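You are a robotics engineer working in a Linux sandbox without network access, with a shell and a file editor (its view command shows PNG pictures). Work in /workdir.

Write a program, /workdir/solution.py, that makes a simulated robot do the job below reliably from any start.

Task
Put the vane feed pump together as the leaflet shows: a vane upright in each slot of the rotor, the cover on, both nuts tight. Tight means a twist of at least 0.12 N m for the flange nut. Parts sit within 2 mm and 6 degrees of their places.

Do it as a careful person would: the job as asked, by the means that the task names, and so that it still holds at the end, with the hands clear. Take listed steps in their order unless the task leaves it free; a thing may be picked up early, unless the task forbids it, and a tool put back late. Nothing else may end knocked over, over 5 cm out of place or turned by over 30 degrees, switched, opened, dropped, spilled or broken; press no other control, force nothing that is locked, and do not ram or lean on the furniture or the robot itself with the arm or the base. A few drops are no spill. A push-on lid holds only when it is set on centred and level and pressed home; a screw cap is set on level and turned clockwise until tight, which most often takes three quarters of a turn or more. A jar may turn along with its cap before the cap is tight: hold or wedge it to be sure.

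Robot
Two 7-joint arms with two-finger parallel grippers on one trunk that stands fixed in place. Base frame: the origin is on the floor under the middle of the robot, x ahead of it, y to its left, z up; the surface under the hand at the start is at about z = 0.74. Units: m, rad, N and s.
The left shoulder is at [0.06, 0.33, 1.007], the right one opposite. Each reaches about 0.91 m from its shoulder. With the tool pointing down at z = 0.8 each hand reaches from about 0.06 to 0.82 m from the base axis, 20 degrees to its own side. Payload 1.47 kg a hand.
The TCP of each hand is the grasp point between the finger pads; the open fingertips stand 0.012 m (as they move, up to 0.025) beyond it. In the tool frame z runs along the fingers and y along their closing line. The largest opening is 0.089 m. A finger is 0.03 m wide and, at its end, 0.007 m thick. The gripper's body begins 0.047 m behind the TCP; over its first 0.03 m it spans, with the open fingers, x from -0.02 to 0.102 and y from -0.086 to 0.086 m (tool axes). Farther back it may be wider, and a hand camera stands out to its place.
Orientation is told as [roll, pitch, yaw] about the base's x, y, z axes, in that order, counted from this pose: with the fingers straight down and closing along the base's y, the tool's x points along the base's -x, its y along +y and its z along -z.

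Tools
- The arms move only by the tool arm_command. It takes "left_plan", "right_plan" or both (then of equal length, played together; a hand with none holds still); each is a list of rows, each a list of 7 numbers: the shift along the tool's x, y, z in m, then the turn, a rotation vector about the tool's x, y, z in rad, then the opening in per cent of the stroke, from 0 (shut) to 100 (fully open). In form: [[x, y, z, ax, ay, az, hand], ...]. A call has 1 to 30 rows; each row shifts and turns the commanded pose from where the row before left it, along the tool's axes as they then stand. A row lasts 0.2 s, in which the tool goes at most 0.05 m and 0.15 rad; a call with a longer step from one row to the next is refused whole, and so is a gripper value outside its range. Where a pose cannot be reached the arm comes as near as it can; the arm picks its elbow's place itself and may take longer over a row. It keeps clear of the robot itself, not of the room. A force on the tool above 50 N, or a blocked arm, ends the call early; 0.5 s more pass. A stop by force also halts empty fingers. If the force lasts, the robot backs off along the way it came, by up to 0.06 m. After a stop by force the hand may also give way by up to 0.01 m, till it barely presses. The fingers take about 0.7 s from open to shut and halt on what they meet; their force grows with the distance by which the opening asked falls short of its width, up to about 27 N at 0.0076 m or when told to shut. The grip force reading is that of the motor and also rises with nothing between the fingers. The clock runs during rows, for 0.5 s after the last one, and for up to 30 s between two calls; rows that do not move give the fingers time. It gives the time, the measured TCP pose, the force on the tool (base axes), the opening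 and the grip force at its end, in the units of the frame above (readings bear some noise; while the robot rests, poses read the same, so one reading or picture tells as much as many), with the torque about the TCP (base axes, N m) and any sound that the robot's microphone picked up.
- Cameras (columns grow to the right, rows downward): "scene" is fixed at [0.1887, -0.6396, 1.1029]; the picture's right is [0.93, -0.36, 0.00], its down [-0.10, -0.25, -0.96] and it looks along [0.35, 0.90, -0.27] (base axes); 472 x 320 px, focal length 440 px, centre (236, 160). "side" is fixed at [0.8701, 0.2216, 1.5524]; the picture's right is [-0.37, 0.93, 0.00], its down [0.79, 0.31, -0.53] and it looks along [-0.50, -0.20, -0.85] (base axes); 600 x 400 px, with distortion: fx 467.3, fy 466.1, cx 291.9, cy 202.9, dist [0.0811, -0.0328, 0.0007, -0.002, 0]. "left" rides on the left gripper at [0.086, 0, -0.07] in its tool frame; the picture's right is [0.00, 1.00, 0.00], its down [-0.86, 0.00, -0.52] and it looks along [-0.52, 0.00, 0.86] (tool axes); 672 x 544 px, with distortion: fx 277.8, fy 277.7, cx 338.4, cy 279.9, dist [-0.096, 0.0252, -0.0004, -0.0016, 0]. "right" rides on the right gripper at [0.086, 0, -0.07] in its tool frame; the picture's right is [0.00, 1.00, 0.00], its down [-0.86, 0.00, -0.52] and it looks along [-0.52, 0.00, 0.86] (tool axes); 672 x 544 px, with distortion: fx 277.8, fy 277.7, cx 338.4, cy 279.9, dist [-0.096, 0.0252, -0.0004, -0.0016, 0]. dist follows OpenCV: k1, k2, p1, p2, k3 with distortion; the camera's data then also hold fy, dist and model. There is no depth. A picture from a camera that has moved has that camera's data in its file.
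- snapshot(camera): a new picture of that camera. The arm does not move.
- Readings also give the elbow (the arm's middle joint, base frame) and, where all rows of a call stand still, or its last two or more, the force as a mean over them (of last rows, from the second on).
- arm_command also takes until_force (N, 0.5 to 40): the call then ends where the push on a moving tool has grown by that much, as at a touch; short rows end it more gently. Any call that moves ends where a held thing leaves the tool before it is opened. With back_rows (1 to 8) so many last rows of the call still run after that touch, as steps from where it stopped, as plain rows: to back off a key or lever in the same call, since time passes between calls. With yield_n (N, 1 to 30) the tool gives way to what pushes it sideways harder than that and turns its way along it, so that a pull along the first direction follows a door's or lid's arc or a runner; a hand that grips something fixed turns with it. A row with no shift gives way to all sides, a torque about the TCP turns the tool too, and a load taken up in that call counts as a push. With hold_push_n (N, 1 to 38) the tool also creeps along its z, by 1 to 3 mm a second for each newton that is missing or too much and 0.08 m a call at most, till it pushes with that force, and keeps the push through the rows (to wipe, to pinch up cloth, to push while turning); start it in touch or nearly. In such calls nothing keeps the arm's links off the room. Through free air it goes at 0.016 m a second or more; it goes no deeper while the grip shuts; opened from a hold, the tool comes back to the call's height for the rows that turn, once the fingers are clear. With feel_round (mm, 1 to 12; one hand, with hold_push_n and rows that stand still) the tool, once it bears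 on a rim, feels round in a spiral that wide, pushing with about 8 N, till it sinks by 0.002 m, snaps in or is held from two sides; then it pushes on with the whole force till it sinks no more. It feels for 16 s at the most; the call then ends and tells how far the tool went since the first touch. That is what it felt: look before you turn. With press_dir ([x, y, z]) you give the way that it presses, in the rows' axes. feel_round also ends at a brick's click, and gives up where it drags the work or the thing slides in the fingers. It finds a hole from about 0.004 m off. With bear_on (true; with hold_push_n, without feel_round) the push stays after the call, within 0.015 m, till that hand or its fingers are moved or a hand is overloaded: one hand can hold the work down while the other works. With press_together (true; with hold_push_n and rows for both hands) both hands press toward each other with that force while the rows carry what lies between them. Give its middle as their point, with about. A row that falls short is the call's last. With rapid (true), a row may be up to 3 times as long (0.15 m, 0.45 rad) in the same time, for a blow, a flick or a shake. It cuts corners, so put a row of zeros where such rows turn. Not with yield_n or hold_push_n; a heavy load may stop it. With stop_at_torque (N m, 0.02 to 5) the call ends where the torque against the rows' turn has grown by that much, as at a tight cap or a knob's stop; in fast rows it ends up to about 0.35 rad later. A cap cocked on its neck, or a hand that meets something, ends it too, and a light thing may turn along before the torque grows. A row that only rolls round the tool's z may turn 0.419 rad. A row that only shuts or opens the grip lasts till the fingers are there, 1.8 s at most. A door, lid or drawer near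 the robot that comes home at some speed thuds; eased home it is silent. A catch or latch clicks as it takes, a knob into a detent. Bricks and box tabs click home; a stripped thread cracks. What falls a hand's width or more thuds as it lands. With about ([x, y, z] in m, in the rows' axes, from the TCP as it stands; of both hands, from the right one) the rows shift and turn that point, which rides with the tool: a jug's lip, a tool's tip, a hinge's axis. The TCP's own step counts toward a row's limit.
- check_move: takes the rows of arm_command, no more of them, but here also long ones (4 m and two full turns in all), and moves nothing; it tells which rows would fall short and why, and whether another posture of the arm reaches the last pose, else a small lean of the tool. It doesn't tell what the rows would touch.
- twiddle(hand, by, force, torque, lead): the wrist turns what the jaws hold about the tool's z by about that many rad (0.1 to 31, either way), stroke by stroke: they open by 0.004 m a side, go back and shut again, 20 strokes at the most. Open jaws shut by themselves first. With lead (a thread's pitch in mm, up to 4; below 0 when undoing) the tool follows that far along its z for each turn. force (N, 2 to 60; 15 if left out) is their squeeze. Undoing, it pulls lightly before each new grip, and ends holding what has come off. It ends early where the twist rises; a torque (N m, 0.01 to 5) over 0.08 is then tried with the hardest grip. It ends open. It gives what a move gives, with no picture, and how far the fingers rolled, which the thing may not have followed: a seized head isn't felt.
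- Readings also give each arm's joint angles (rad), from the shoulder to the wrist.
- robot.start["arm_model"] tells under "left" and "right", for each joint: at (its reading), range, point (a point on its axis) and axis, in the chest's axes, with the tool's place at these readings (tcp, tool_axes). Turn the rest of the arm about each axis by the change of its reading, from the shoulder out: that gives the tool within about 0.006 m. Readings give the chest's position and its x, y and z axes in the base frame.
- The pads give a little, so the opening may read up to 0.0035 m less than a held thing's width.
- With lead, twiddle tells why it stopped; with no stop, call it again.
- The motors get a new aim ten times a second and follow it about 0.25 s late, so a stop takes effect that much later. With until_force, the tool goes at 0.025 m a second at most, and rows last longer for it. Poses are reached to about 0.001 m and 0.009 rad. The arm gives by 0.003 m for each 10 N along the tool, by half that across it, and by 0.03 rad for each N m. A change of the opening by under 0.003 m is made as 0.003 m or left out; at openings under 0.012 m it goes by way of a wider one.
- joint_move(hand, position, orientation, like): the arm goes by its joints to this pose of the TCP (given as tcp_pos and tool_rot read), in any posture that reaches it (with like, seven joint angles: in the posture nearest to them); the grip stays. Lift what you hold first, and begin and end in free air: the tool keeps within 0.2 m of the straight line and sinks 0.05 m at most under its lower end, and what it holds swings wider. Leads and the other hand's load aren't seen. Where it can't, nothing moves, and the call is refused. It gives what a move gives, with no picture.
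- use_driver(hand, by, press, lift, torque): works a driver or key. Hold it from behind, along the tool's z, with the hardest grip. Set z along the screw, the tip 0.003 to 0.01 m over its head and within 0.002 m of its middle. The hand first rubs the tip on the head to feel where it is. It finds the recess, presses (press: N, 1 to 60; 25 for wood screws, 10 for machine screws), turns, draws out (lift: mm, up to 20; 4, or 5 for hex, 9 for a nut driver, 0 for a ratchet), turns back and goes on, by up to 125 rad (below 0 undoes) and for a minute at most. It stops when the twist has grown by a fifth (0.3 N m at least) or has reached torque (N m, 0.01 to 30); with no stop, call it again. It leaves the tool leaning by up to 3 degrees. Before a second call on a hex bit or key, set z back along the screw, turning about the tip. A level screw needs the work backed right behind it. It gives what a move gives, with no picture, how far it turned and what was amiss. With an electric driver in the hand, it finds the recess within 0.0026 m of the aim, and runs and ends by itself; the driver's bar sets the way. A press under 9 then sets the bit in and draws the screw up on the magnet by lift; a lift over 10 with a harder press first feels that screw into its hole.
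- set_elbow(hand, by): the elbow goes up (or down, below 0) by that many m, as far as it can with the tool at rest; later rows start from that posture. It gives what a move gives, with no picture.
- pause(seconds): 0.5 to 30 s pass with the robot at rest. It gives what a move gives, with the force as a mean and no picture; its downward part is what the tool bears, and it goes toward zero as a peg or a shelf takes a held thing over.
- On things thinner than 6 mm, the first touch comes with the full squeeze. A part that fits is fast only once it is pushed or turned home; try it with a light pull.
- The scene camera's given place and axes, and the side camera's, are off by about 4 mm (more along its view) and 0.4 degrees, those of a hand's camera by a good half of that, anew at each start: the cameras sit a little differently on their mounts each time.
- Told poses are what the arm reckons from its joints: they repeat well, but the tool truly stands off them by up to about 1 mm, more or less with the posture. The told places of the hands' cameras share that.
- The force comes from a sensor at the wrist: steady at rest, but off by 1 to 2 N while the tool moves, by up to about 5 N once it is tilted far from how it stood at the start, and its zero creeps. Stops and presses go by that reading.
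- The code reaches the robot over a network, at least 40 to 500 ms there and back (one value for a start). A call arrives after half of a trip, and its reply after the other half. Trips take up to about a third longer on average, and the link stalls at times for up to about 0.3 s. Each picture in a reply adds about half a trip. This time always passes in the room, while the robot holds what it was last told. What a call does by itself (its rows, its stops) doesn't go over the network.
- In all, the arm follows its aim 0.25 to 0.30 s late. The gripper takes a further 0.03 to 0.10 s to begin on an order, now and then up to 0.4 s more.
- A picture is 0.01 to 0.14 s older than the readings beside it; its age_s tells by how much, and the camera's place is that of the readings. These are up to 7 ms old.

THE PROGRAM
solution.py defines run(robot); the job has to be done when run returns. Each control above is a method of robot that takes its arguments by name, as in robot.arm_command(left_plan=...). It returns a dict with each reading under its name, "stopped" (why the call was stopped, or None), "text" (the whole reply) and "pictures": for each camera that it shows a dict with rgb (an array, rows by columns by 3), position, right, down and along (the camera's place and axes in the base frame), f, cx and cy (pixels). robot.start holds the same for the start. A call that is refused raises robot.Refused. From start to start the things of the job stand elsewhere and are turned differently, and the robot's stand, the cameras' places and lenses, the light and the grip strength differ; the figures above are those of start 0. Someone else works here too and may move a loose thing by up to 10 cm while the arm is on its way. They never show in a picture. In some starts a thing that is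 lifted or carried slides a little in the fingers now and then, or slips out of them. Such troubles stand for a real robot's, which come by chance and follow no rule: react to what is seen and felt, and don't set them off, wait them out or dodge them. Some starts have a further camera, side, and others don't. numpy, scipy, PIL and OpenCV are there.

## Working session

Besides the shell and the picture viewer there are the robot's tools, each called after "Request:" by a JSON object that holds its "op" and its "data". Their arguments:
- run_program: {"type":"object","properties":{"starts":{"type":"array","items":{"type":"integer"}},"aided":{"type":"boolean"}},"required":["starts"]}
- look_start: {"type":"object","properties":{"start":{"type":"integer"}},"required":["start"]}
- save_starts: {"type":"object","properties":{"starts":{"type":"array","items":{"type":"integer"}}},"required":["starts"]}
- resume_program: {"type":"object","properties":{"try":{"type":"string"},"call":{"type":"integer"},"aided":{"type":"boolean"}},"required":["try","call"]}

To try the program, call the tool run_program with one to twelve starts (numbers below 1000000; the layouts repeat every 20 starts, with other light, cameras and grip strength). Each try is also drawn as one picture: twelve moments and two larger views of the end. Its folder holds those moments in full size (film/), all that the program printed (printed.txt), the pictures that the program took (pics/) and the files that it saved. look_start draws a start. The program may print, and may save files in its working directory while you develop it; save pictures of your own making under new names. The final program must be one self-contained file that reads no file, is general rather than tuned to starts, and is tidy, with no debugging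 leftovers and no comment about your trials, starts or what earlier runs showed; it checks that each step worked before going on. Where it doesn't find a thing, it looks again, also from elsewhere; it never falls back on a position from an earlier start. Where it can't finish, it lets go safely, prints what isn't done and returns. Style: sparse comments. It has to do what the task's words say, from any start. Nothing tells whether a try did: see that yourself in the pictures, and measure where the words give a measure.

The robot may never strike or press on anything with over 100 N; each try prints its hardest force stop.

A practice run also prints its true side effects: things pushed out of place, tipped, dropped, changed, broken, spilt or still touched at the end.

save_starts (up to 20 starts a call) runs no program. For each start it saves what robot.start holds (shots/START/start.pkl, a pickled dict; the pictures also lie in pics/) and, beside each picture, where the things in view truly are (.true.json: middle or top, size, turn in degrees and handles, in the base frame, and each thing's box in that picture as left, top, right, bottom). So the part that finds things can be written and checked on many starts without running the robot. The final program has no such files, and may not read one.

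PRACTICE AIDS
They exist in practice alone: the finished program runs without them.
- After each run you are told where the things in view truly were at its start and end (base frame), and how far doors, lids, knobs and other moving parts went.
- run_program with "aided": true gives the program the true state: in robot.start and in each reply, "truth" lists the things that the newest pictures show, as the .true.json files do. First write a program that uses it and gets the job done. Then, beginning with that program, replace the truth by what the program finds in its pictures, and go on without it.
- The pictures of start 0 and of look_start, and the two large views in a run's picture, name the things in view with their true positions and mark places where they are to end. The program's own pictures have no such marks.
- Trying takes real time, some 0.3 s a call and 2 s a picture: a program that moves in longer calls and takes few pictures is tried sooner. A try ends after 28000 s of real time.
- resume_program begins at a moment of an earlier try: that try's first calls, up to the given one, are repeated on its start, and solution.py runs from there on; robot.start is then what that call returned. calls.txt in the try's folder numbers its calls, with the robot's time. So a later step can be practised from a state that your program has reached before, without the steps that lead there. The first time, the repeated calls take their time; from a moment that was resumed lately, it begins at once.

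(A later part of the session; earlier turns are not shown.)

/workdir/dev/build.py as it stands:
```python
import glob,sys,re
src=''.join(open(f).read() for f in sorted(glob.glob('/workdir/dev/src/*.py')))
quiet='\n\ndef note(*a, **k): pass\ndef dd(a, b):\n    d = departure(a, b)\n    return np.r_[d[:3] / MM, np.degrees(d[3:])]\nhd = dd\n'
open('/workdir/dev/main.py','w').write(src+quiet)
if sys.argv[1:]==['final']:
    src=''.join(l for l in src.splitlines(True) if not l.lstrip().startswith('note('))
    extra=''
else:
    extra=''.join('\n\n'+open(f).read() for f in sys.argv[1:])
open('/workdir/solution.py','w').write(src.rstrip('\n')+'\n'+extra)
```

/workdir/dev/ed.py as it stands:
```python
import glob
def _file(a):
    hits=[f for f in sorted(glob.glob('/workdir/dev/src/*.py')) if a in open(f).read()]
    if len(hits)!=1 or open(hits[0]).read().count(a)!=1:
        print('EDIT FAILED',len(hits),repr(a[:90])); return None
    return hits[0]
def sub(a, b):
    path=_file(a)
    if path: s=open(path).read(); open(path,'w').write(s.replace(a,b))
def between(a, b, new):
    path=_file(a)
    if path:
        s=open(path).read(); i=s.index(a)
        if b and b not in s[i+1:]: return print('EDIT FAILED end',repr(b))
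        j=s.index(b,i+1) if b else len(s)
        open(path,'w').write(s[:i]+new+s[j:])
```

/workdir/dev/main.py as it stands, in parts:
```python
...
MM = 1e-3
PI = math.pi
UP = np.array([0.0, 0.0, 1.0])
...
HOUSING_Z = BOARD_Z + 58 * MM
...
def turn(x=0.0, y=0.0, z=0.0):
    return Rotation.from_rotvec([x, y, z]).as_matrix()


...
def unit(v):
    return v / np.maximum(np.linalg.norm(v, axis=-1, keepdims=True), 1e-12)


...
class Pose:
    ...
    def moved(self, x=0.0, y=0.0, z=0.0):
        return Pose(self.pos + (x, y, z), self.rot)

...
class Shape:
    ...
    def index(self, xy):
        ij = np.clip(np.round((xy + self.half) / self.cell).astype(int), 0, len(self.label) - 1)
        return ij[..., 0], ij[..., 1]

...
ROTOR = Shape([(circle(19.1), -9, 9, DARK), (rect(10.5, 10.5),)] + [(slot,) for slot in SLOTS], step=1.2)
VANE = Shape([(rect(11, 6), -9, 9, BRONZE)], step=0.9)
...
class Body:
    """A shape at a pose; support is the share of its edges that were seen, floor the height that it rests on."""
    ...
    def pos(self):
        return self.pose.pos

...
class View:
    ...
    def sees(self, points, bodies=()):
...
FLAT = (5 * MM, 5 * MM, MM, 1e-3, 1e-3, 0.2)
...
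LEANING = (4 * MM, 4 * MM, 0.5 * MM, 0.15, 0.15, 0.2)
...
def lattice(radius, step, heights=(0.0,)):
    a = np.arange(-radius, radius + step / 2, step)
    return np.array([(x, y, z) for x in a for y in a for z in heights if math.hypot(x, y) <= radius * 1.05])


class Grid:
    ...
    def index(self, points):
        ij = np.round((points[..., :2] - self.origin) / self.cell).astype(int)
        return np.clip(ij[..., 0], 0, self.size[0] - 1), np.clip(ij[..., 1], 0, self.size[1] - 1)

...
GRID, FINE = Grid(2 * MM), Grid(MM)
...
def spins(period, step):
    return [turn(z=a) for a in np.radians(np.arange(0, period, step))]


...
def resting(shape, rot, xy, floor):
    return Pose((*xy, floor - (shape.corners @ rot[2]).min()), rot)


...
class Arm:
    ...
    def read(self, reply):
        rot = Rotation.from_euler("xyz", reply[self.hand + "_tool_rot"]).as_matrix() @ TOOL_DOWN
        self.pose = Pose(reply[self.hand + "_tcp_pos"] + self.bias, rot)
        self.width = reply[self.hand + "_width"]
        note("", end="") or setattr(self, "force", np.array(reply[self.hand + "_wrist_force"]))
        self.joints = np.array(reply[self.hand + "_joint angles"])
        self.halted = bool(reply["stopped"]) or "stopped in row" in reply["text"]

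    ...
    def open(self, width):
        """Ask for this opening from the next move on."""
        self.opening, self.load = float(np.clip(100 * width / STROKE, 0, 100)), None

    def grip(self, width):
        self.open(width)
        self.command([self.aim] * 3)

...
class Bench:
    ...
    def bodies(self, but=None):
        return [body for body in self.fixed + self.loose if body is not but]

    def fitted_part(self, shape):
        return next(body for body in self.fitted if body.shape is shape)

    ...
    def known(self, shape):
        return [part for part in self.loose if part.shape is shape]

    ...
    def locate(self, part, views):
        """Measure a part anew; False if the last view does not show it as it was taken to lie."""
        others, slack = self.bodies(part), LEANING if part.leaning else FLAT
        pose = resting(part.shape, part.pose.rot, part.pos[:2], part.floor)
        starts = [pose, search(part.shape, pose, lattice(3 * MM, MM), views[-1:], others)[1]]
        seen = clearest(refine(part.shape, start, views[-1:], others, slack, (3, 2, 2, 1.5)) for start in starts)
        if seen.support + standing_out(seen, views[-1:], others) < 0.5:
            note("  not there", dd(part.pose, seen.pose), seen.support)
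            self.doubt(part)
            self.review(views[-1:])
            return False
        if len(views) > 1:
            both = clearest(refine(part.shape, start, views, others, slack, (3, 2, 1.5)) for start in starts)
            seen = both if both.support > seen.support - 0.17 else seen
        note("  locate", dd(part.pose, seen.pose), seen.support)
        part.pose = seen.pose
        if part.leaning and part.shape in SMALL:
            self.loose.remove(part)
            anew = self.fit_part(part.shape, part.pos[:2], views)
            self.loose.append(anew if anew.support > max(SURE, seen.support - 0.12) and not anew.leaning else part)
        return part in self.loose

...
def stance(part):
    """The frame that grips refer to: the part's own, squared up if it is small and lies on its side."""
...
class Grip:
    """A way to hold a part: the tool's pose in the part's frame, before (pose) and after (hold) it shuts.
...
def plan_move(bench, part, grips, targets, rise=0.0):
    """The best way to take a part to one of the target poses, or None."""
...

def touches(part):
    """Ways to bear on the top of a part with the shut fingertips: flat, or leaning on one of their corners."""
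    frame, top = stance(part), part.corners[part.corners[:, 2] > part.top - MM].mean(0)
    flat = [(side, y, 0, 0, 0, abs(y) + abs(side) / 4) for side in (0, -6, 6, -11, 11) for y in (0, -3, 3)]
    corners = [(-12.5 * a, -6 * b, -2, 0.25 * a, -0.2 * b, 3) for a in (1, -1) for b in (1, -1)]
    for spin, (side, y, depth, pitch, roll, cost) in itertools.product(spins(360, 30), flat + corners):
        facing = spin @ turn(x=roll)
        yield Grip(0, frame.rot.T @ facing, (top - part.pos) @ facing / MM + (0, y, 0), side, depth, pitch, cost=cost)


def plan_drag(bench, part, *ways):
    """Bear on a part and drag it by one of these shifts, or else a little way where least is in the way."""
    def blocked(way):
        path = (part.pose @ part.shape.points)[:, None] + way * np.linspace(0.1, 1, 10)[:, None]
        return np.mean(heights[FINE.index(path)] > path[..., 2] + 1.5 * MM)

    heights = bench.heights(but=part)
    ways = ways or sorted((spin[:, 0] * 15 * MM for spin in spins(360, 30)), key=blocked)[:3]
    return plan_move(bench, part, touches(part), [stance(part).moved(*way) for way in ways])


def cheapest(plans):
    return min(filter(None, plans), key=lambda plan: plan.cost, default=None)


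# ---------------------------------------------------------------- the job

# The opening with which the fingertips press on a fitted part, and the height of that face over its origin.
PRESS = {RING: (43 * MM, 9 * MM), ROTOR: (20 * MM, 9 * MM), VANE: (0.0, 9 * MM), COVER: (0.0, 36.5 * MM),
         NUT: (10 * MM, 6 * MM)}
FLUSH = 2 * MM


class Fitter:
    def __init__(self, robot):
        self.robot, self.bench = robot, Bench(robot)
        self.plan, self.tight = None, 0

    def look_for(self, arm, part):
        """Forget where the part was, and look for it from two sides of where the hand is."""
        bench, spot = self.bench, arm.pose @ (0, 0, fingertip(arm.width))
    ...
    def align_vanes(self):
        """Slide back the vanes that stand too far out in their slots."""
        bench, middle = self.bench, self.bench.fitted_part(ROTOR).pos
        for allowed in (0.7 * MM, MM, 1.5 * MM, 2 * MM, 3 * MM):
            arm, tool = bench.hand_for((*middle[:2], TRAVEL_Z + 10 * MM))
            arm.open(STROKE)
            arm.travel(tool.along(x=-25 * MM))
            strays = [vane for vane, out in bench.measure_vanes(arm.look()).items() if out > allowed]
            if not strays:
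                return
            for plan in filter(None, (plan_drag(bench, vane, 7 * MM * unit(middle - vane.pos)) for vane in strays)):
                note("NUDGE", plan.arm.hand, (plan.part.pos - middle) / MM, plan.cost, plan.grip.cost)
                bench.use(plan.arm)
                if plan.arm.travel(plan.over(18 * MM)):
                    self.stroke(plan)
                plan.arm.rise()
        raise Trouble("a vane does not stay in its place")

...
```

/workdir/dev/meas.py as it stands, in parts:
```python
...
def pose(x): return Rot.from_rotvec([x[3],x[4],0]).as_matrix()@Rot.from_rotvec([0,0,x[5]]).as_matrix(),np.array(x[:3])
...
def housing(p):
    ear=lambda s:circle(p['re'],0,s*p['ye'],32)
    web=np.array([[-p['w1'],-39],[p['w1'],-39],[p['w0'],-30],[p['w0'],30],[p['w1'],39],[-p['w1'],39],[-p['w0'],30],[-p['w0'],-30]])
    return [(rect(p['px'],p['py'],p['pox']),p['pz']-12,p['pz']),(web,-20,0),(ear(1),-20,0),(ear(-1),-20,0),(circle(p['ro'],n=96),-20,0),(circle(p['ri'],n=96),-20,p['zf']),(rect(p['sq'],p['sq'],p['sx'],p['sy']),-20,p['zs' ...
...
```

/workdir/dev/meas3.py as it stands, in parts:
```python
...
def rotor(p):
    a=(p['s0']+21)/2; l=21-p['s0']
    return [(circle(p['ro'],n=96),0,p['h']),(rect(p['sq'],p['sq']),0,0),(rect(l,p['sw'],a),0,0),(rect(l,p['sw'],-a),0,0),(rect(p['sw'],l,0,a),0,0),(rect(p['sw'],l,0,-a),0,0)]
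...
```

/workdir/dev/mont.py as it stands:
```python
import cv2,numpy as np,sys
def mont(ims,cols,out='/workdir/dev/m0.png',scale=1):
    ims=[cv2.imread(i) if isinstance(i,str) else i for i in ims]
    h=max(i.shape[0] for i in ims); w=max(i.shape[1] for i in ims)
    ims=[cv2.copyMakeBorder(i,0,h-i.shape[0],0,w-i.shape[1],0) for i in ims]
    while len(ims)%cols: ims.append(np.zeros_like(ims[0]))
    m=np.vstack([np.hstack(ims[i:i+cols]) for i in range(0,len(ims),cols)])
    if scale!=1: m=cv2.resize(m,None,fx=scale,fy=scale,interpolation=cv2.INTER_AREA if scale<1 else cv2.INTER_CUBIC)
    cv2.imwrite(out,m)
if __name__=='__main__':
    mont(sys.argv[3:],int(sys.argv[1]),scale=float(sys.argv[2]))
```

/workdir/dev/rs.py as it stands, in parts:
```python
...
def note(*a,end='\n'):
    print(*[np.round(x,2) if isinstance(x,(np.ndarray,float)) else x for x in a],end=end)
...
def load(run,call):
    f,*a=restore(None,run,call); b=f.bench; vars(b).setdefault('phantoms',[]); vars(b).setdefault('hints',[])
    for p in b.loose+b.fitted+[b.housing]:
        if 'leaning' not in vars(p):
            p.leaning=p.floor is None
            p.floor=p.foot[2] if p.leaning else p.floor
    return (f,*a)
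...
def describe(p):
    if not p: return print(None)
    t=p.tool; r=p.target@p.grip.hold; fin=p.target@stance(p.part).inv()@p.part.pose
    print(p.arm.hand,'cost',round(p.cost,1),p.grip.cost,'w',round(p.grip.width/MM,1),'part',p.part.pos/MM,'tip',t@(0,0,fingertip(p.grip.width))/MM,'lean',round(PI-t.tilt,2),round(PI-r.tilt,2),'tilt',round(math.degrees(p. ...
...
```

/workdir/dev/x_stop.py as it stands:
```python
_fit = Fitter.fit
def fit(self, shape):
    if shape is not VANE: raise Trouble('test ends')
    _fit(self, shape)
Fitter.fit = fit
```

```bash
cd /workdir/dev; ./lg 042_start55 . 30; ./res 039_start68 110 x_stop.py
```

```text
[v0] seen [0.02 0.02 -0.06 0. -0.01 -0.07] 0.74
 seen [-0.03 0.36 -0.03 0. 0. -0.13] 0.96
 vane at [0.02 -13.65] 97.63
 vane at [-18.25 -0.03] 96.47
 vane at [14.5 0.02] 97.19
 vane at [-0.02 14.15] 104.39
NUDGE right [-18.25 -0.03 0.] 3.06 3
 on top [-1.32 -1.32 1.67 0.52 -0.14 -0.44] True [-0.3 -0.4 0.6]
 dragged [4.04 2.01 3.95 0.6 -0.16 -0.33] False [-1.6 -0.3 2.5]
[v1] seen [0.07 -0.21 -0.02 0. -0.01 -0.08] 0.76
 seen [-0.26 0.26 -0.03 0. 0. -1.62] 0.98
 vane at [0.02 -13.8] 101.62
 vane at [-13.5 -0.02] 98.67
 vane at [14.5 0.02] 99.96
 vane at [-0.02 14.05] 107.82
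Traceback (most recent call last):
 File "solution.py", line 2075, in run
 fitter.assemble()
 ~~~~~~~~~~~~~~~^^
 File "solution.py", line 1932, in assemble
 self.fit(self.bench.to_fit[0])
 ~~~~~~~~^^^^^^^^^^^^^^^^^^^^^^
 File "solution.py", line 2103, in fit
 if shape is not VANE: raise Trouble('test ends')
 ^^^^^^^^^^^^^^^^^^^^^^^^^^
<run_path>.Trouble: test ends
```

Request:
{"op": "resume_program", "data": {"try": "039_start68", "call": 110}}

```text
start 68: the program ran to its end; ended at 443 s after 112 calls; force stops 0; side effects: none; picture: runs/043_start68/film.png
truly, at the start (base frame, m): liner ring middle [0.652, 0.115, 0.761], turned -26.0 degrees; slotted rotor middle [0.546, 0.088, 0.761], turned 153.0 degrees; bronze vane middle [0.551, -0.172, 0.761], turned -142.0 degrees; bronze vane middle [0.492, -0.03, 0.761], turned -128.0 degrees; bronze vane middle [0.47, 0.129, 0.761], turned 40.0 degrees; bronze vane middle [0.559, -0.14, 0.761], turned 16.0 degrees; feed pump cover middle [0.671, -0.215, 0.768], turned 99.0 degrees; flange nut middle [0.432, 0.051, 0.746], turned 147.0 degrees; flange nut middle [0.51, -0.228, 0.758], turned -42.0 degrees; feed pump housing middle [0.595, -0.025, 0.795], turned -90.0 degrees; short job board middle [0.56, -0.025, 0.746], turned -90.0 degrees; brown carton left bottom flap middle [0.475, -0.345, 0.748], turned to 0.0 degrees (shut 90.0, open 0.0); folded grey t-shirt middle [0.574, 0.351, 0.769], turned -89.0 degrees; brown carton front bottom flap middle [0.471, -0.375, 0.742], turned to 0.0 degrees (shut 90.0, open 0.0); brown carton left wall middle [0.56, -0.345, 0.748], turned to 2.0 degrees (shut 90.0, open 0.0); folded grey t-shirt middle [0.591, 0.356, 0.749], turned -91.0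 degrees
truly, at the end (base frame, m): liner ring middle [0.595, -0.024, 0.811], turned -47.0 degrees; slotted rotor middle [0.598, -0.025, 0.811], turned 90.0 degrees; bronze vane middle [0.611, -0.025, 0.811], turned 179.0 degrees; bronze vane middle [0.584, -0.024, 0.811], turned 180.0 degrees; bronze vane middle [0.597, -0.039, 0.811], turned -91.0 degrees; bronze vane middle [0.597, -0.01, 0.811], turned 89.0 degrees; feed pump cover middle [0.672, -0.215, 0.767], turned 98.0 degrees; flange nut middle [0.432, 0.051, 0.746], turned 147.0 degrees; flange nut middle [0.51, -0.228, 0.758], turned -41.0 degrees; brown carton left bottom flap middle [0.475, -0.345, 0.748], turned to 0.0 degrees (shut 90.0, open 0.0); brown carton front bottom flap middle [0.471, -0.375, 0.742], turned to 0.0 degrees (shut 90.0, open 0.0); brown carton back bottom flap middle [0.471, -0.525, 0.751], turned to 0.0 degrees (shut 90.0, open 0.0); folded grey t-shirt middle [0.574, 0.351, 0.769], turned -89.0 degrees; brown carton left wall middle [0.56, -0.345, 0.748], turned to 2.0 degrees (shut 90.0, open 0.0); brown carton middle [0.56, -0.375, 0.742], turned -90.0 degrees; folded grey t-shirt middle [0.591, 0.356, 0.749], turned -91.0 degrees
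truly, parts that move: brown carton left bottom flap turns from 90 (shut) to 0 (open) degrees: 0 at the start, 0 to 0 on the way, 0 at the end; brown carton front bottom flap turns from 90 (shut) to 0 (open) degrees: 0 at the start, 0 to 0 on the way, 0 at the end; brown carton left wall turns from 90 (shut) to 0 (open) degrees: 2 at the start, 2 to 2 on the way, 2 at the end; brown carton left top flap turns from 90 (shut) to 0 (open) degrees: 0 at the start, 0 to 0 on the way, 0 at the end; brown carton back bottom flap turns from 90 (shut) to 0 (open) degrees: 0 at the start, 0 to 0 on the way, 0 at the end
TROUBLE Trouble('test ends') fit a cover, fit a flange nut, fit a flange nut, tighten a flange nut, tighten a flange nut
{'gone': 1, 'plan_drag': 1, 'PUSH HOME': 1, 'straighten': 1}
```

```bash
cd /workdir/dev; ./lg 043_start68 . 28 | cut -c1-170; ./res 039_start79 349 x_stop.py
```

```text
<110><110>VANE plan_drag left [578.21 -24.27 813.06] tilt 8 cost 0.05 grip 0.0 lift 0.0
[v0] locate [0.25 -0.59 -0.33 -8.07 -3.12 -0.05] 0.87
 4 [578.98 -24.3 810.99] 0 0.57
 72 [580.48 -25.18 824.8] 90 0.23
 125 [580.57 -23.55 814.35] 8 0.81
[v1] locate [-0.16 -0.02 0.45 -1.29 -0.63 0.13] 0.78
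 4 [578.98 -24.3 810.99] 0 0.57
 72 [585.48 -25.38 824.8] 90 0.09
 125 [580.57 -23.55 814.35] 8 0.81
 on top [0.51 0.56 0.8 -0.19 -0.12 -0.] True [-0.8 0.3 1.1]
 dragged [-13.82 1.23 3.25 -0.19 0.16 -0.03] False [1. -0.7 3.2]
<118>[v2][v3] try vane [578. -24.]
 4 [578.64 -24.3 810.99] 0 0.65
 72 [580.25 -24.03 824.8] 90 -0.09
 125 [578.16 -25.53 810.92] 8 0.72
 324 [582.08 -24.72 815.91] 87 0.37
 spot vane [578.64 -24.3 810.99] 0.0 0.65 False
<124>PUSH HOME vane [-0.05 -0.01 -0.01 0. -0. 0.93]
 straighten right [2.26 0.88 -2.62 2.44 0.39 1.52 -0.56]
 repose right [0.5 -0.2 0. 2.22 0. 1.13 -0.12] False
 pressed 0.76 True [0. -0.7 0.6] 0.0
[v4] check [-0.14 -0.04 -0.01 -0.43 -0.96 -1.03] 0.79 0.09
<135><135>VANE plan_fit right [549.61 -171.01 760.97] tilt 0 cost 0.52 grip 0.0 lift 8.11
[v5] locate [0.17 -0.35 -0.01 0. -0. 2.23] 0.81
 gone vane [557.78 -139.27 760.97]
 try vane [558. -138.]
 36 [558.15 -139.31 761.] 0 0.77
 spot vane [558.15 -139.31 761.] 0.0 0.77 False
```

Request:
{"op": "resume_program", "data": {"try": "039_start79", "call": 349}}

```text
start 79: the program ran to its end; ended at 1845 s after 332 calls; force stops 0; side effects: none; picture: runs/044_start79/film.png
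truly, at the start (base frame, m): liner ring middle [0.522, 0.202, 0.761], turned -15.0 degrees; slotted rotor middle [0.381, 0.236, 0.755], turned -75.0 degrees; bronze vane middle [0.389, 0.139, 0.749], turned 175.0 degrees; bronze vane middle [0.441, 0.039, 0.761], turned -145.0 degrees; bronze vane middle [0.383, -0.064, 0.749], turned -1.0 degrees; bronze vane middle [0.471, 0.138, 0.761], turned -137.0 degrees; feed pump cover middle [0.6, -0.102, 0.77], turned -117.0 degrees; flange nut middle [0.497, -0.126, 0.758], turned 116.0 degrees; flange nut middle [0.443, 0.26, 0.758], turned 94.0 degrees; folded grey t-shirt middle [0.523, 0.451, 0.769], turned -89.0 degrees; brown carton left bottom flap middle [0.425, -0.245, 0.748], turned to 0.0 degrees (shut 90.0, open 0.0); brown carton left wall middle [0.51, -0.245, 0.748], turned to 2.0 degrees (shut 90.0, open 0.0); brown carton front bottom flap middle [0.421, -0.275, 0.742], turned to 0.0 degrees (shut 90.0, open 0.0); folded grey t-shirt middle [0.54, 0.456, 0.749], turned -91.0 degrees; feed pump housing middle [0.545, 0.075, 0.795], turned -90.0 degrees; brown carton middle [0.51, -0.275, 0.742], turned -90.0 degrees
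truly, at the end (base frame, m): liner ring middle [0.546, 0.075, 0.811], turned -43.0 degrees; slotted rotor middle [0.547, 0.075, 0.811], turned -90.0 degrees; bronze vane middle [0.562, 0.075, 0.811], turned 180.0 degrees; bronze vane middle [0.547, 0.09, 0.811], turned -94.0 degrees; bronze vane middle [0.509, 0.06, 0.771], turned 61.0 degrees; bronze vane middle [0.533, 0.075, 0.811], turned -177.0 degrees; feed pump cover middle [0.6, -0.102, 0.77], turned -117.0 degrees; flange nut middle [0.497, -0.126, 0.758], turned 116.0 degrees; flange nut middle [0.443, 0.26, 0.758], turned 94.0 degrees; brown carton back bottom flap middle [0.421, -0.425, 0.751], turned to 0.0 degrees (shut 90.0, open 0.0); brown carton front bottom flap middle [0.421, -0.275, 0.742], turned to 0.0 degrees (shut 90.0, open 0.0); brown carton left bottom flap middle [0.425, -0.245, 0.748], turned to 0.0 degrees (shut 90.0, open 0.0); folded grey t-shirt middle [0.523, 0.451, 0.769], turned -89.0 degrees; brown carton back wall middle [0.51, -0.425, 0.751], turned to 178.0 degrees (shut 90.0, open 0.0); brown carton middle [0.51, -0.275, 0.742], turned -90.0 degrees; brown carton left wall middle [0.51, -0.245, 0.748], turned to 2.0 degrees (shut 90.0, open 0.0)
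truly, parts that move: brown carton left bottom flap turns from 90 (shut) to 0 (open) degrees: 0 at the start, 0 to 0 on the way, 0 at the end; brown carton left wall turns from 90 (shut) to 0 (open) degrees: 2 at the start, 2 to 2 on the way, 2 at the end; brown carton front bottom flap turns from 90 (shut) to 0 (open) degrees: 0 at the start, 0 to 0 on the way, 0 at the end; brown carton left top flap turns from 90 (shut) to 0 (open) degrees: 0 at the start, 0 to 0 on the way, 0 at the end; brown carton back bottom flap turns from 90 (shut) to 0 (open) degrees: 0 at the start, 0 to 0 on the way, 0 at the end; brown carton back wall turns from 90 (shut) to 0 (open) degrees: 178 at the start, 178 to 178 on the way, 178 at the end; brown carton front top flap turns from 90 (shut) to 0 (open) degrees: 0 at the start, 0 to 0 on the way, 0 at the end; brown carton back top flap turns from 90 (shut) to 0 (open) degrees: 0 at the start, 0 to 0 on the way, 0 at the end
TROUBLE Trouble('no vane is to be found') fit a vane, fit a cover, fit a flange nut, fit a flange nut, tighten a flange nut, tighten a flange nut
{'not there': 2, 'plan_stand': 1, 'plan_shift': 1, 'plan_drag': 2, 'NO PLAN': 6, 'HINT': 17, 'TOUR': 20, 'straighten': 4, 'TRAVEL': 1}
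```

```bash
cd /workdir/dev; ./lg 044_start79 "plan_|NO PLAN|spot|TRAVEL|not there|dragged|on top|locate" 60 | cut -c1-170
```

```text
Traceback (most recent call last):
  File "/workdir/dev/./lg", line 8, in <module>
    a=next(i for i,l in enumerate(L) if sys.argv[2] in l); L=L[a:a+int(sys.argv[3])]
StopIteration
```

```bash
cd /workdir/dev; grep -E "plan_|NO PLAN|spot|TRAVEL|not there|dragged|on top|locate" /workdir/runs/044_start79/log.txt | head -60 | cut -c1-170
```

```text
  TRAVEL short right [549.21 -74.73 930.  ] [-93.01 -63.38  30.36  -0.04  -0.17  63.09] [ 0.94  0.21 -0.28  2.    0.07  0.95  1.72]
  spot vane [509.32  60.67 770.34] 83.81 0.81 True
  spot vane [450.92  54.49 755.01] 90.0 0.85 False
<362>VANE plan_stand right [450.92  54.49 755.01] tilt 90 cost 0.96 grip 0 lift 0.0
[v5]  locate [-0.19 -0.26 -0.42 -0.    0.68  0.  ] 0.89
[v6]  locate [ 0.18  0.23 -0.05 -0.    0.1  -0.  ] 0.84
<383><383>VANE plan_fit right [537.9  66.  829. ] tilt 0 cost 0.55 grip 0.0 lift 8.11
[v7]  locate [-0.75  0.77 -0.01  0.    0.   -0.43] 0.98
[v8]  locate [ 0.06  0.09 -0.61  0.    0.    0.25] 0.92
<407><407>NO PLAN
  spot vane [509.38  60.66 770.29] 84.06 0.77 True
<417>NO PLAN
  spot vane [509.76  61.08 768.52] 90.0 0.62 False
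<427>NO PLAN
  spot vane [509.69  60.35 768.5 ] 90.0 0.55 False
<441>NO PLAN
  spot vane [507.96  65.21 768.5 ] 90.0 0.71 False
<455>NO PLAN
  spot vane [509.67  60.33 773.46] 59.48 0.68 True
<499>NO PLAN
  spot vane [509.    60.9  774.75] 44.69 0.69 True
<541>VANE plan_drag right [509.    60.9  774.75] tilt 45 cost 21.23 grip 5.75 lift 0.0
[v75]  locate [ 0.44  0.93 -0.21 -4.4   2.64 -0.49] 0.96
<543><543>VANE plan_shift left [508.56  61.75 775.17] tilt 41 cost 18.48 grip 9.93 lift 0.0
[v76]  locate [-0.44 -0.69 -0.2   3.25 -3.49  2.57] 0.9
[v77]  not there [ 0. -0. -0.  0.  0.  0.] 0.0
  spot vane [ 620.82 -172.24  745.5 ] 90.0 0.61 False
<563>VANE plan_drag right [ 620.82 -172.24  745.5 ] tilt 90 cost 0.8 grip 0.0 lift 0.0
[v85]  not there [-0.03  0.63 -5.42 -0.27  0.   -0.  ] 0.34
```

```bash
cd /workdir/dev; python3 show.py 044_start79 75:50 76:50 77:50:n 75:50:n 76:50:n 9:50:n
```

```text
(no output)
```

View /workdir/dev/m0.png

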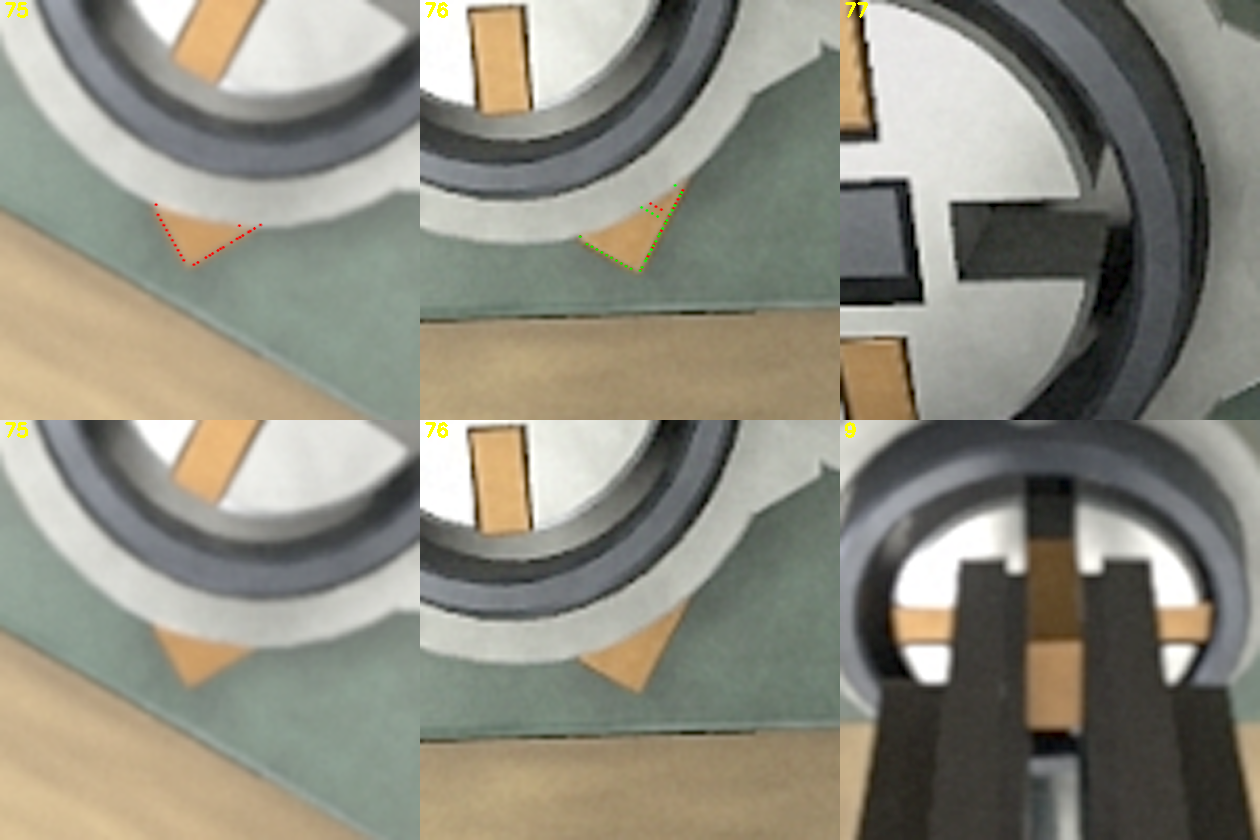

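```bash
cd /workdir/dev; cat > e1.py <<'E'
from ed import *
between('''def touches(part):''','''def cheapest''','''def touches(part):
    """Ways to bear on the top of a part with the shut fingertips: flat, or leaning on one of their corners."""
    frame, top = stance(part), part.corners[part.corners[:, 2] > part.top - MM].mean(0)
    flat = [(side, y, 0, 0, 0, abs(y) + abs(side) / 4) for side in (0, -6, 6, -11, 11) for y in (0, -3, 3)]
    corners = [(-12.5 * a, -6 * b, -2, 0.25 * a, -0.2 * b, 3) for a in (1, -1) for b in (1, -1)]
    for spin, (side, y, depth, pitch, roll, cost) in itertools.product(spins(360, 30), flat + corners):
        facing = spin @ turn(x=roll)
        yield Grip(0, frame.rot.T @ facing, (top - part.pos) @ facing / MM + (0, y, 0), side, depth, pitch, cost=cost)


def sweeps(part, way):
    """Ways to put the shut fingertips on the floor behind a part, so as to push it this way."""
    rear = ((part.corners - part.pos) @ way).min() / MM - 12
    for face, side in itertools.product((1, -1), (0, -7, 7, -11, 11, -14, 14)):
        facing = np.c_[np.cross(face * way, UP), face * way, UP]
        point = (0, face * rear, (part.floor - part.pos[2]) / MM)
        yield Grip(0, stance(part).rot.T @ facing, point, side, -2, cost=2 + abs(side) / 4)


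def plan_drag(bench, part):
    """Drag or sweep a part a little way with the shut fingers, toward where there is more room."""
    def hindrance(way):
        path = (part.pose @ part.shape.points)[:, None] + way * np.linspace(2 * MM, 20 * MM, 10)[:, None]
        around = part.pos + way * 20 * MM + lattice(part.shape.radius + 15 * MM, 2 * MM)
        return (60 * np.mean(heights[FINE.index(path)] > path[..., 2] + 1.5 * MM)
                + 20 * np.mean(heights[FINE.index(around)] > part.top))

    heights, plans = bench.heights(but=part), []
    for way in sorted((spin[:, 0] for spin in spins(360, 20)), key=hindrance):
        if len(plans) < 3:
            plan = cheapest(plan_move(bench, part, grips, [stance(part).moved(*way * length)])
                            for grips, length in ((touches(part), 20 * MM), (sweeps(part, way), 28 * MM)))
            plans += [dataclasses.replace(plan, cost=plan.cost + hindrance(way))] if plan else []
    return cheapest(plans)


def plan_slide(bench, vane):
    """Draw a fitted vane toward the middle of the rotor."""
    inward = unit(bench.fitted_part(ROTOR).pos - vane.pos)
    return plan_move(bench, vane, touches(vane), [vane.pose.moved(*inward * 7 * MM)])


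''')
sub('''(plan_drag(bench, vane, 7 * MM * unit(middle - vane.pos)) for vane in strays)''','''(plan_slide(bench, vane) for vane in strays)''')
sub('''        """Measure a part anew; False if the last view does not show it as it was taken to lie."""
        others, slack = self.bodies(part), LEANING if part.leaning else FLAT
''','''        """Measure a part anew; False if the last view does not show it as it was taken to lie."""
        others, slack = self.bodies(part), LEANING if part.leaning else FLAT
        if views[-1].sees(part.pose @ part.shape.points, self.fixed).mean() < 0.25:
            note("  hidden")
            return True
''')
E
python3 e1.py; python3 build.py final; cat > t_y.py <<'E'
exec(open('/workdir/dev/rs.py').read())
for run,call in (('044_start79',407),('044_start79',417),('044_start79',427),('044_start79',441),('044_start79',541),('039_start79',349),('039_start68',110)):
    f,*_=load(run,call); b=f.bench
    for v in b.known(VANE):
        t=time.time(); p=plan_drag(b,v); describe(p); print(round(time.time()-t,1), p and p.grip.cost)
E
python3 t_y.py; grep -c . /workdir/runs/044_start79/calls.txt
```

```text
right cost 22.9 5.75 w 0.0 part [509.    60.9  774.75] tip [502.41  47.14 784.03] lean 0.0 0.0 tilt 45 45 lift 0.0 to [490.21  54.06 774.75]
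0.6 5.75
right cost 0.8 0.0 w 0.0 part [ 549.61 -171.01  760.97] tip [ 549.61 -171.01  769.97] lean 0.0 0.0 tilt 0 0 lift 0.0 to [ 530.82 -164.17  760.97]
0.5 0.0
right cost 0.8 0.0 w 0.0 part [ 557.78 -139.27  760.97] tip [ 557.78 -139.27  769.97] lean 0.0 0.0 tilt 0 0 lift 0.0 to [ 573.1  -126.42  760.97]
0.5 0.0
left cost 0.1 0.0 w 0.0 part [468.76 129.81 761.  ] tip [468.76 129.81 770.  ] lean 0.0 0.0 tilt 0 0 lift 0.0 to [488.76 129.81 761.  ]
0.5 0.0
left cost 27.2 0.0 w 0.0 part [578.21 -24.27 813.06] tip [573.96 -24.1  822.71] lean 0.0 0.0 tilt 8 8 lift 0.0 to [558.21 -24.27 813.06]
0.5 0.0
681
```

```bash
cd /workdir/dev; cat > t_y.py <<'E'
exec(open('/workdir/dev/rs.py').read())
f,*_=load('044_start79',541); b=f.bench
b.loose=[p for p in b.loose if p.shape is not VANE]
H=b.housing.pos
for ang in (200,180,160,225,135,240,0,30):
  for tilt,r in (((PI/2,0),40),((0,PI/2),37.5),((0,0),37.5)):
    a=math.radians(ang)
    rot=turn(z=a+(PI/2 if tilt==(0,0) else 0))@turn(*tilt) if tilt[0] or not tilt[1] else turn(z=a+PI/2)@turn(*tilt)
    v=Body(VANE,resting(VANE,rot,H[:2]+r*MM*np.array([math.cos(a),math.sin(a)]),HOUSING_Z-44.5*MM))
    b.loose.append(v)
    t=time.time(); p=plan_drag(b,v); print(ang,tilt,end=' '); describe(p)
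    b.loose.remove(v)
print(time.time()-t)
E
python3 t_y.py
```

```text
200 (1.5707963267948966, 0) left cost 27.6 5.5 w 0.0 part [507.32  61.73 768.5 ] tip [506.1   35.83 767.5 ] lean 0.0 0.0 tilt 90 90 lift 0.0 to [493.32  85.98 768.5 ]
200 (0, 1.5707963267948966) None
200 (0, 0) None
180 (1.5707963267948966, 0) right cost 21.6 5.5 w 0.0 part [504.91  75.41 768.5 ] tip [494.91  51.49 767.5 ] lean 0.0 0.0 tilt 90 90 lift 0.0 to [500.04 102.98 768.5 ]
180 (0, 1.5707963267948966) None
180 (0, 0) None
160 (1.5707963267948966, 0) right cost 21.2 5.5 w 0.0 part [507.32  89.09 768.5 ] tip [506.1  114.98 767.5 ] lean 0.0 0.0 tilt 90 90 lift 0.0 to [493.32  64.84 768.5 ]
160 (0, 1.5707963267948966) None
160 (0, 0) None
225 (1.5707963267948966, 0) None
225 (0, 1.5707963267948966) None
225 (0, 0) None
135 (1.5707963267948966, 0) right cost 54.5 5.5 w 0.0 part [516.62 103.69 768.5 ] tip [515.56 129.85 767.5 ] lean 0.0 0.0 tilt 90 90 lift 0.0 to [502.62  79.44 768.5 ]
135 (0, 1.5707963267948966) None
135 (0, 0) None
240 (1.5707963267948966, 0) None
240 (0, 1.5707963267948966) None
240 (0, 0) None
0 (1.5707963267948966, 0) left cost 29.7 5.5 w 0.0 part [584.91  75.41 768.5 ] tip [594.9   51.49 767.5 ] lean 0.0 0.0 tilt 90 90 lift 0.0 to [589.77 102.98 768.5 ]
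0 (0, 1.5707963267948966) None
0 (0, 0) None
30 (1.5707963267948966, 0) left cost 21.4 5.5 w 0.0 part [579.55  95.41 768.5 ] tip [602.17  84.22 767.5 ] lean 0.0 0.0 tilt 90 90 lift 0.0 to [565.55 119.66 768.5 ]
30 (0, 1.5707963267948966) None
30 (0, 0) None
3.0366313457489014
```

```bash
cd /workdir/dev; ./res 044_start79 407 x_stop.py
```

```text
(no output)
```

Request:
{"op": "resume_program", "data": {"try": "044_start79", "call": 407}}

```text
start 79: the program ran to its end; ended at 1185 s after 106 calls; force stops 0; side effects: none; picture: runs/045_start79/film.png
truly, at the start (base frame, m): liner ring middle [0.522, 0.202, 0.761], turned -15.0 degrees; slotted rotor middle [0.381, 0.236, 0.755], turned -75.0 degrees; bronze vane middle [0.389, 0.139, 0.749], turned 175.0 degrees; bronze vane middle [0.441, 0.039, 0.761], turned -145.0 degrees; bronze vane middle [0.383, -0.064, 0.749], turned -1.0 degrees; bronze vane middle [0.471, 0.138, 0.761], turned -137.0 degrees; feed pump cover middle [0.6, -0.102, 0.77], turned -117.0 degrees; flange nut middle [0.497, -0.126, 0.758], turned 116.0 degrees; flange nut middle [0.443, 0.26, 0.758], turned 94.0 degrees; folded grey t-shirt middle [0.523, 0.451, 0.769], turned -89.0 degrees; brown carton left bottom flap middle [0.425, -0.245, 0.748], turned to 0.0 degrees (shut 90.0, open 0.0); brown carton left wall middle [0.51, -0.245, 0.748], turned to 2.0 degrees (shut 90.0, open 0.0); brown carton front bottom flap middle [0.421, -0.275, 0.742], turned to 0.0 degrees (shut 90.0, open 0.0); folded grey t-shirt middle [0.54, 0.456, 0.749], turned -91.0 degrees; feed pump housing middle [0.545, 0.075, 0.795], turned -90.0 degrees; brown carton middle [0.51, -0.275, 0.742], turned -90.0 degrees
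truly, at the end (base frame, m): liner ring middle [0.546, 0.075, 0.811], turned -43.0 degrees; slotted rotor middle [0.547, 0.075, 0.811], turned -90.0 degrees; bronze vane middle [0.548, 0.089, 0.811], turned -90.0 degrees; bronze vane middle [0.548, 0.061, 0.811], turned -90.0 degrees; feed pump cover middle [0.6, -0.102, 0.77], turned -117.0 degrees; flange nut middle [0.497, -0.126, 0.758], turned 116.0 degrees; flange nut middle [0.443, 0.26, 0.758], turned 94.0 degrees; brown carton back bottom flap middle [0.421, -0.425, 0.751], turned to 0.0 degrees (shut 90.0, open 0.0); brown carton front bottom flap middle [0.421, -0.275, 0.742], turned to 0.0 degrees (shut 90.0, open 0.0); brown carton left bottom flap middle [0.425, -0.245, 0.748], turned to 0.0 degrees (shut 90.0, open 0.0); folded grey t-shirt middle [0.523, 0.451, 0.769], turned -89.0 degrees; brown carton back wall middle [0.51, -0.425, 0.751], turned to 178.0 degrees (shut 90.0, open 0.0); brown carton middle [0.51, -0.275, 0.742], turned -90.0 degrees; brown carton left wall middle [0.51, -0.245, 0.748], turned to 2.0 degrees (shut 90.0, open 0.0); folded grey t-shirt middle [0.54, 0.456, 0.749], turned -91.0 degrees; nozzle box middle [0.395, -0.625, 0.755], turned -87.0 degrees
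truly, parts that move: brown carton left bottom flap turns from 90 (shut) to 0 (open) degrees: 0 at the start, 0 to 0 on the way, 0 at the end; brown carton left wall turns from 90 (shut) to 0 (open) degrees: 2 at the start, 2 to 2 on the way, 2 at the end; brown carton front bottom flap turns from 90 (shut) to 0 (open) degrees: 0 at the start, 0 to 0 on the way, 0 at the end; brown carton left top flap turns from 90 (shut) to 0 (open) degrees: 0 at the start, 0 to 0 on the way, 0 at the end; brown carton back bottom flap turns from 90 (shut) to 0 (open) degrees: 0 at the start, 0 to 0 on the way, 0 at the end; brown carton back wall turns from 90 (shut) to 0 (open) degrees: 178 at the start, 178 to 178 on the way, 178 at the end
TROUBLE Trouble('test ends') fit a cover, fit a flange nut, fit a flange nut, tighten a flange nut, tighten a flange nut
{'plan_stand': 1, 'plan_drag': 1, 'NO PLAN': 3, 'HINT': 1, 'TOUR': 4}
```

```bash
cd /workdir/dev; grep -E "plan_|NO PLAN|spot|TRAVEL|not there|dragged|on top|locate|hidden|vane at|NUDGE|check|TOUR|HINT" /workdir/runs/045_start79/log.txt | head -60 | cut -c1-170
```

```text
<407>  TOUR right
  spot vane [509.96  61.14 768.53] 90.0 0.68 False
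<417>NO PLAN
<417>  TOUR right
  spot vane [509.97  61.28 768.53] 90.0 0.63 False
<427>NO PLAN
<427>  TOUR right
  spot vane [509.09  61.04 770.1 ] 94.23 0.6 True
<437>NO PLAN
<437>  TOUR right
  HINT [509.93  61.15 768.52] 0.48
  spot vane [507.8   65.22 768.5 ] 90.0 0.65 False
<451>VANE plan_drag right [507.8   65.22 768.5 ] tilt 90 cost 49.7 grip 5.5 lift 0.0
[v22]  locate [-0.12 -0.01  0.12  0.   -0.68 -0.  ] 0.91
[v23]  hidden
  on top [ 0.02 -0.24 -0.67  0.11  0.17  0.  ] True [ 0.3  0.2 -0.1]
  dragged [-0.03 25.39 -0.57  0.52  0.34 -0.11] False [-1.1  3.4  3.5]
  spot vane [512.9   45.14 768.5 ] 90.0 0.85 False
<465><465>VANE plan_stand right [512.9   45.14 768.5 ] tilt 90 cost 5.86 grip 3.3 lift 0.0
[v26]  locate [ 0.13 -0.09  0.73 -0.   -0.45 -0.  ] 0.73
[v27]  locate [-0.02  1.06 -0.02 -0.    0.53  0.  ] 0.75
<486><486>VANE plan_fit right [537.9  66.  829. ] tilt 0 cost 0.74 grip 0.0 lift 8.11
[v28]  locate [-0.22 -0.9  -0.06 -0.   -0.    1.68] 0.8
[v29]  locate [-0.06  0.14 -0.7  -0.   -0.    0.45] 0.82
[v31]  check [-0.14  0.3   0.06 -0.08  0.23  0.63] 0.62 0.02
  vane at [-13.9  -0. ] 104.28
  vane at [14.75  0.  ] 104.03
  vane at [-0.  14.4] 113.04
  vane at [  0. -14.] 111.43
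```

```bash
cd /workdir/dev; rm -rf src_v6; cp -r src src_v6; ./res 039_start74 749
```

```text
(no output)
```

Request:
{"op": "resume_program", "data": {"try": "039_start74", "call": 749}}

```text
start 74: the program ran to its end; ended at 3375 s after 278 calls; force stops 0; side effects: none; picture: runs/046_start74/film.png
truly, at the start (base frame, m): liner ring middle [0.515, 0.06, 0.761], turned -90.0 degrees; slotted rotor middle [0.446, 0.098, 0.761], turned -13.0 degrees; bronze vane middle [0.58, -0.27, 0.749], turned 111.0 degrees; bronze vane middle [0.338, -0.022, 0.749], turned -44.0 degrees; bronze vane middle [0.38, -0.143, 0.761], turned 112.0 degrees; bronze vane middle [0.412, -0.194, 0.761], turned 109.0 degrees; feed pump cover middle [0.52, -0.215, 0.77], turned -90.0 degrees; flange nut middle [0.357, -0.081, 0.758], turned -22.0 degrees; flange nut middle [0.404, -0.267, 0.758], turned 173.0 degrees; brown carton left wall middle [0.46, -0.395, 0.748], turned to 2.0 degrees (shut 90.0, open 0.0); brown carton middle [0.46, -0.425, 0.742], turned -90.0 degrees; brown carton left top flap middle [0.545, -0.395, 0.748], turned to 0.0 degrees (shut 90.0, open 0.0); brown carton left bottom flap middle [0.375, -0.395, 0.748], turned to 0.0 degrees (shut 90.0, open 0.0); brown carton front top flap middle [0.549, -0.425, 0.742], turned to 0.0 degrees (shut 90.0, open 0.0); brown carton front bottom flap middle [0.371, -0.425, 0.742], turned to 0.0 degrees (shut 90.0, open 0.0); brown carton back wall middle [0.46, -0.575, 0.751], turned to 178.0 degrees (shut 90.0, open 0.0)
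truly, at the end (base frame, m): liner ring middle [0.495, -0.074, 0.811], turned -114.0 degrees; slotted rotor middle [0.497, -0.075, 0.811], turned -90.0 degrees; bronze vane middle [0.48, 0.019, 0.755], turned -125.0 degrees; bronze vane middle [0.482, -0.075, 0.811], turned 0.0 degrees; bronze vane middle [0.497, -0.089, 0.811], turned 90.0 degrees; bronze vane middle [0.512, -0.074, 0.811], turned 180.0 degrees; feed pump cover middle [0.425, -0.082, 0.788], turned -104.0 degrees; flange nut middle [0.495, -0.117, 0.828], turned 0.0 degrees; flange nut middle [0.404, -0.267, 0.758], turned 173.0 degrees; brown carton left bottom flap middle [0.375, -0.395, 0.748], turned to 0.0 degrees (shut 90.0, open 0.0); brown carton front bottom flap middle [0.371, -0.425, 0.742], turned to 0.0 degrees (shut 90.0, open 0.0); folded grey t-shirt middle [0.473, 0.301, 0.769], turned -89.0 degrees; brown carton left wall middle [0.46, -0.395, 0.748], turned to 2.0 degrees (shut 90.0, open 0.0); folded grey t-shirt middle [0.491, 0.306, 0.749], turned -91.0 degrees; brown carton middle [0.46, -0.425, 0.742], turned -90.0 degrees; brown carton back bottom flap middle [0.371, -0.575, 0.751], turned to 0.0 degrees (shut 90.0, open 0.0)
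truly, parts that move: brown carton left wall turns from 90 (shut) to 0 (open) degrees: 2 at the start, 2 to 2 on the way, 2 at the end; brown carton left top flap turns from 90 (shut) to 0 (open) degrees: 0 at the start, 0 to 0 on the way, 0 at the end; brown carton left bottom flap turns from 90 (shut) to 0 (open) degrees: 0 at the start, 0 to 0 on the way, 0 at the end; brown carton front top flap turns from 90 (shut) to 0 (open) degrees: 0 at the start, 0 to 0 on the way, 0 at the end; brown carton front bottom flap turns from 90 (shut) to 0 (open) degrees: 0 at the start, 0 to 0 on the way, 0 at the end; brown carton back wall turns from 90 (shut) to 0 (open) degrees: 178 at the start, 178 to 178 on the way, 178 at the end; brown carton back bottom flap turns from 90 (shut) to 0 (open) degrees: 0 at the start, 0 to 0 on the way, 0 at the end; brown carton back top flap turns from 90 (shut) to 0 (open) degrees: 0 at the start, 0 to 0 on the way, 0 at the end
DONE 1026
{'not there': 1, 'plan_shift': 1, 'straighten': 1, 'TRAVEL': 1}
```

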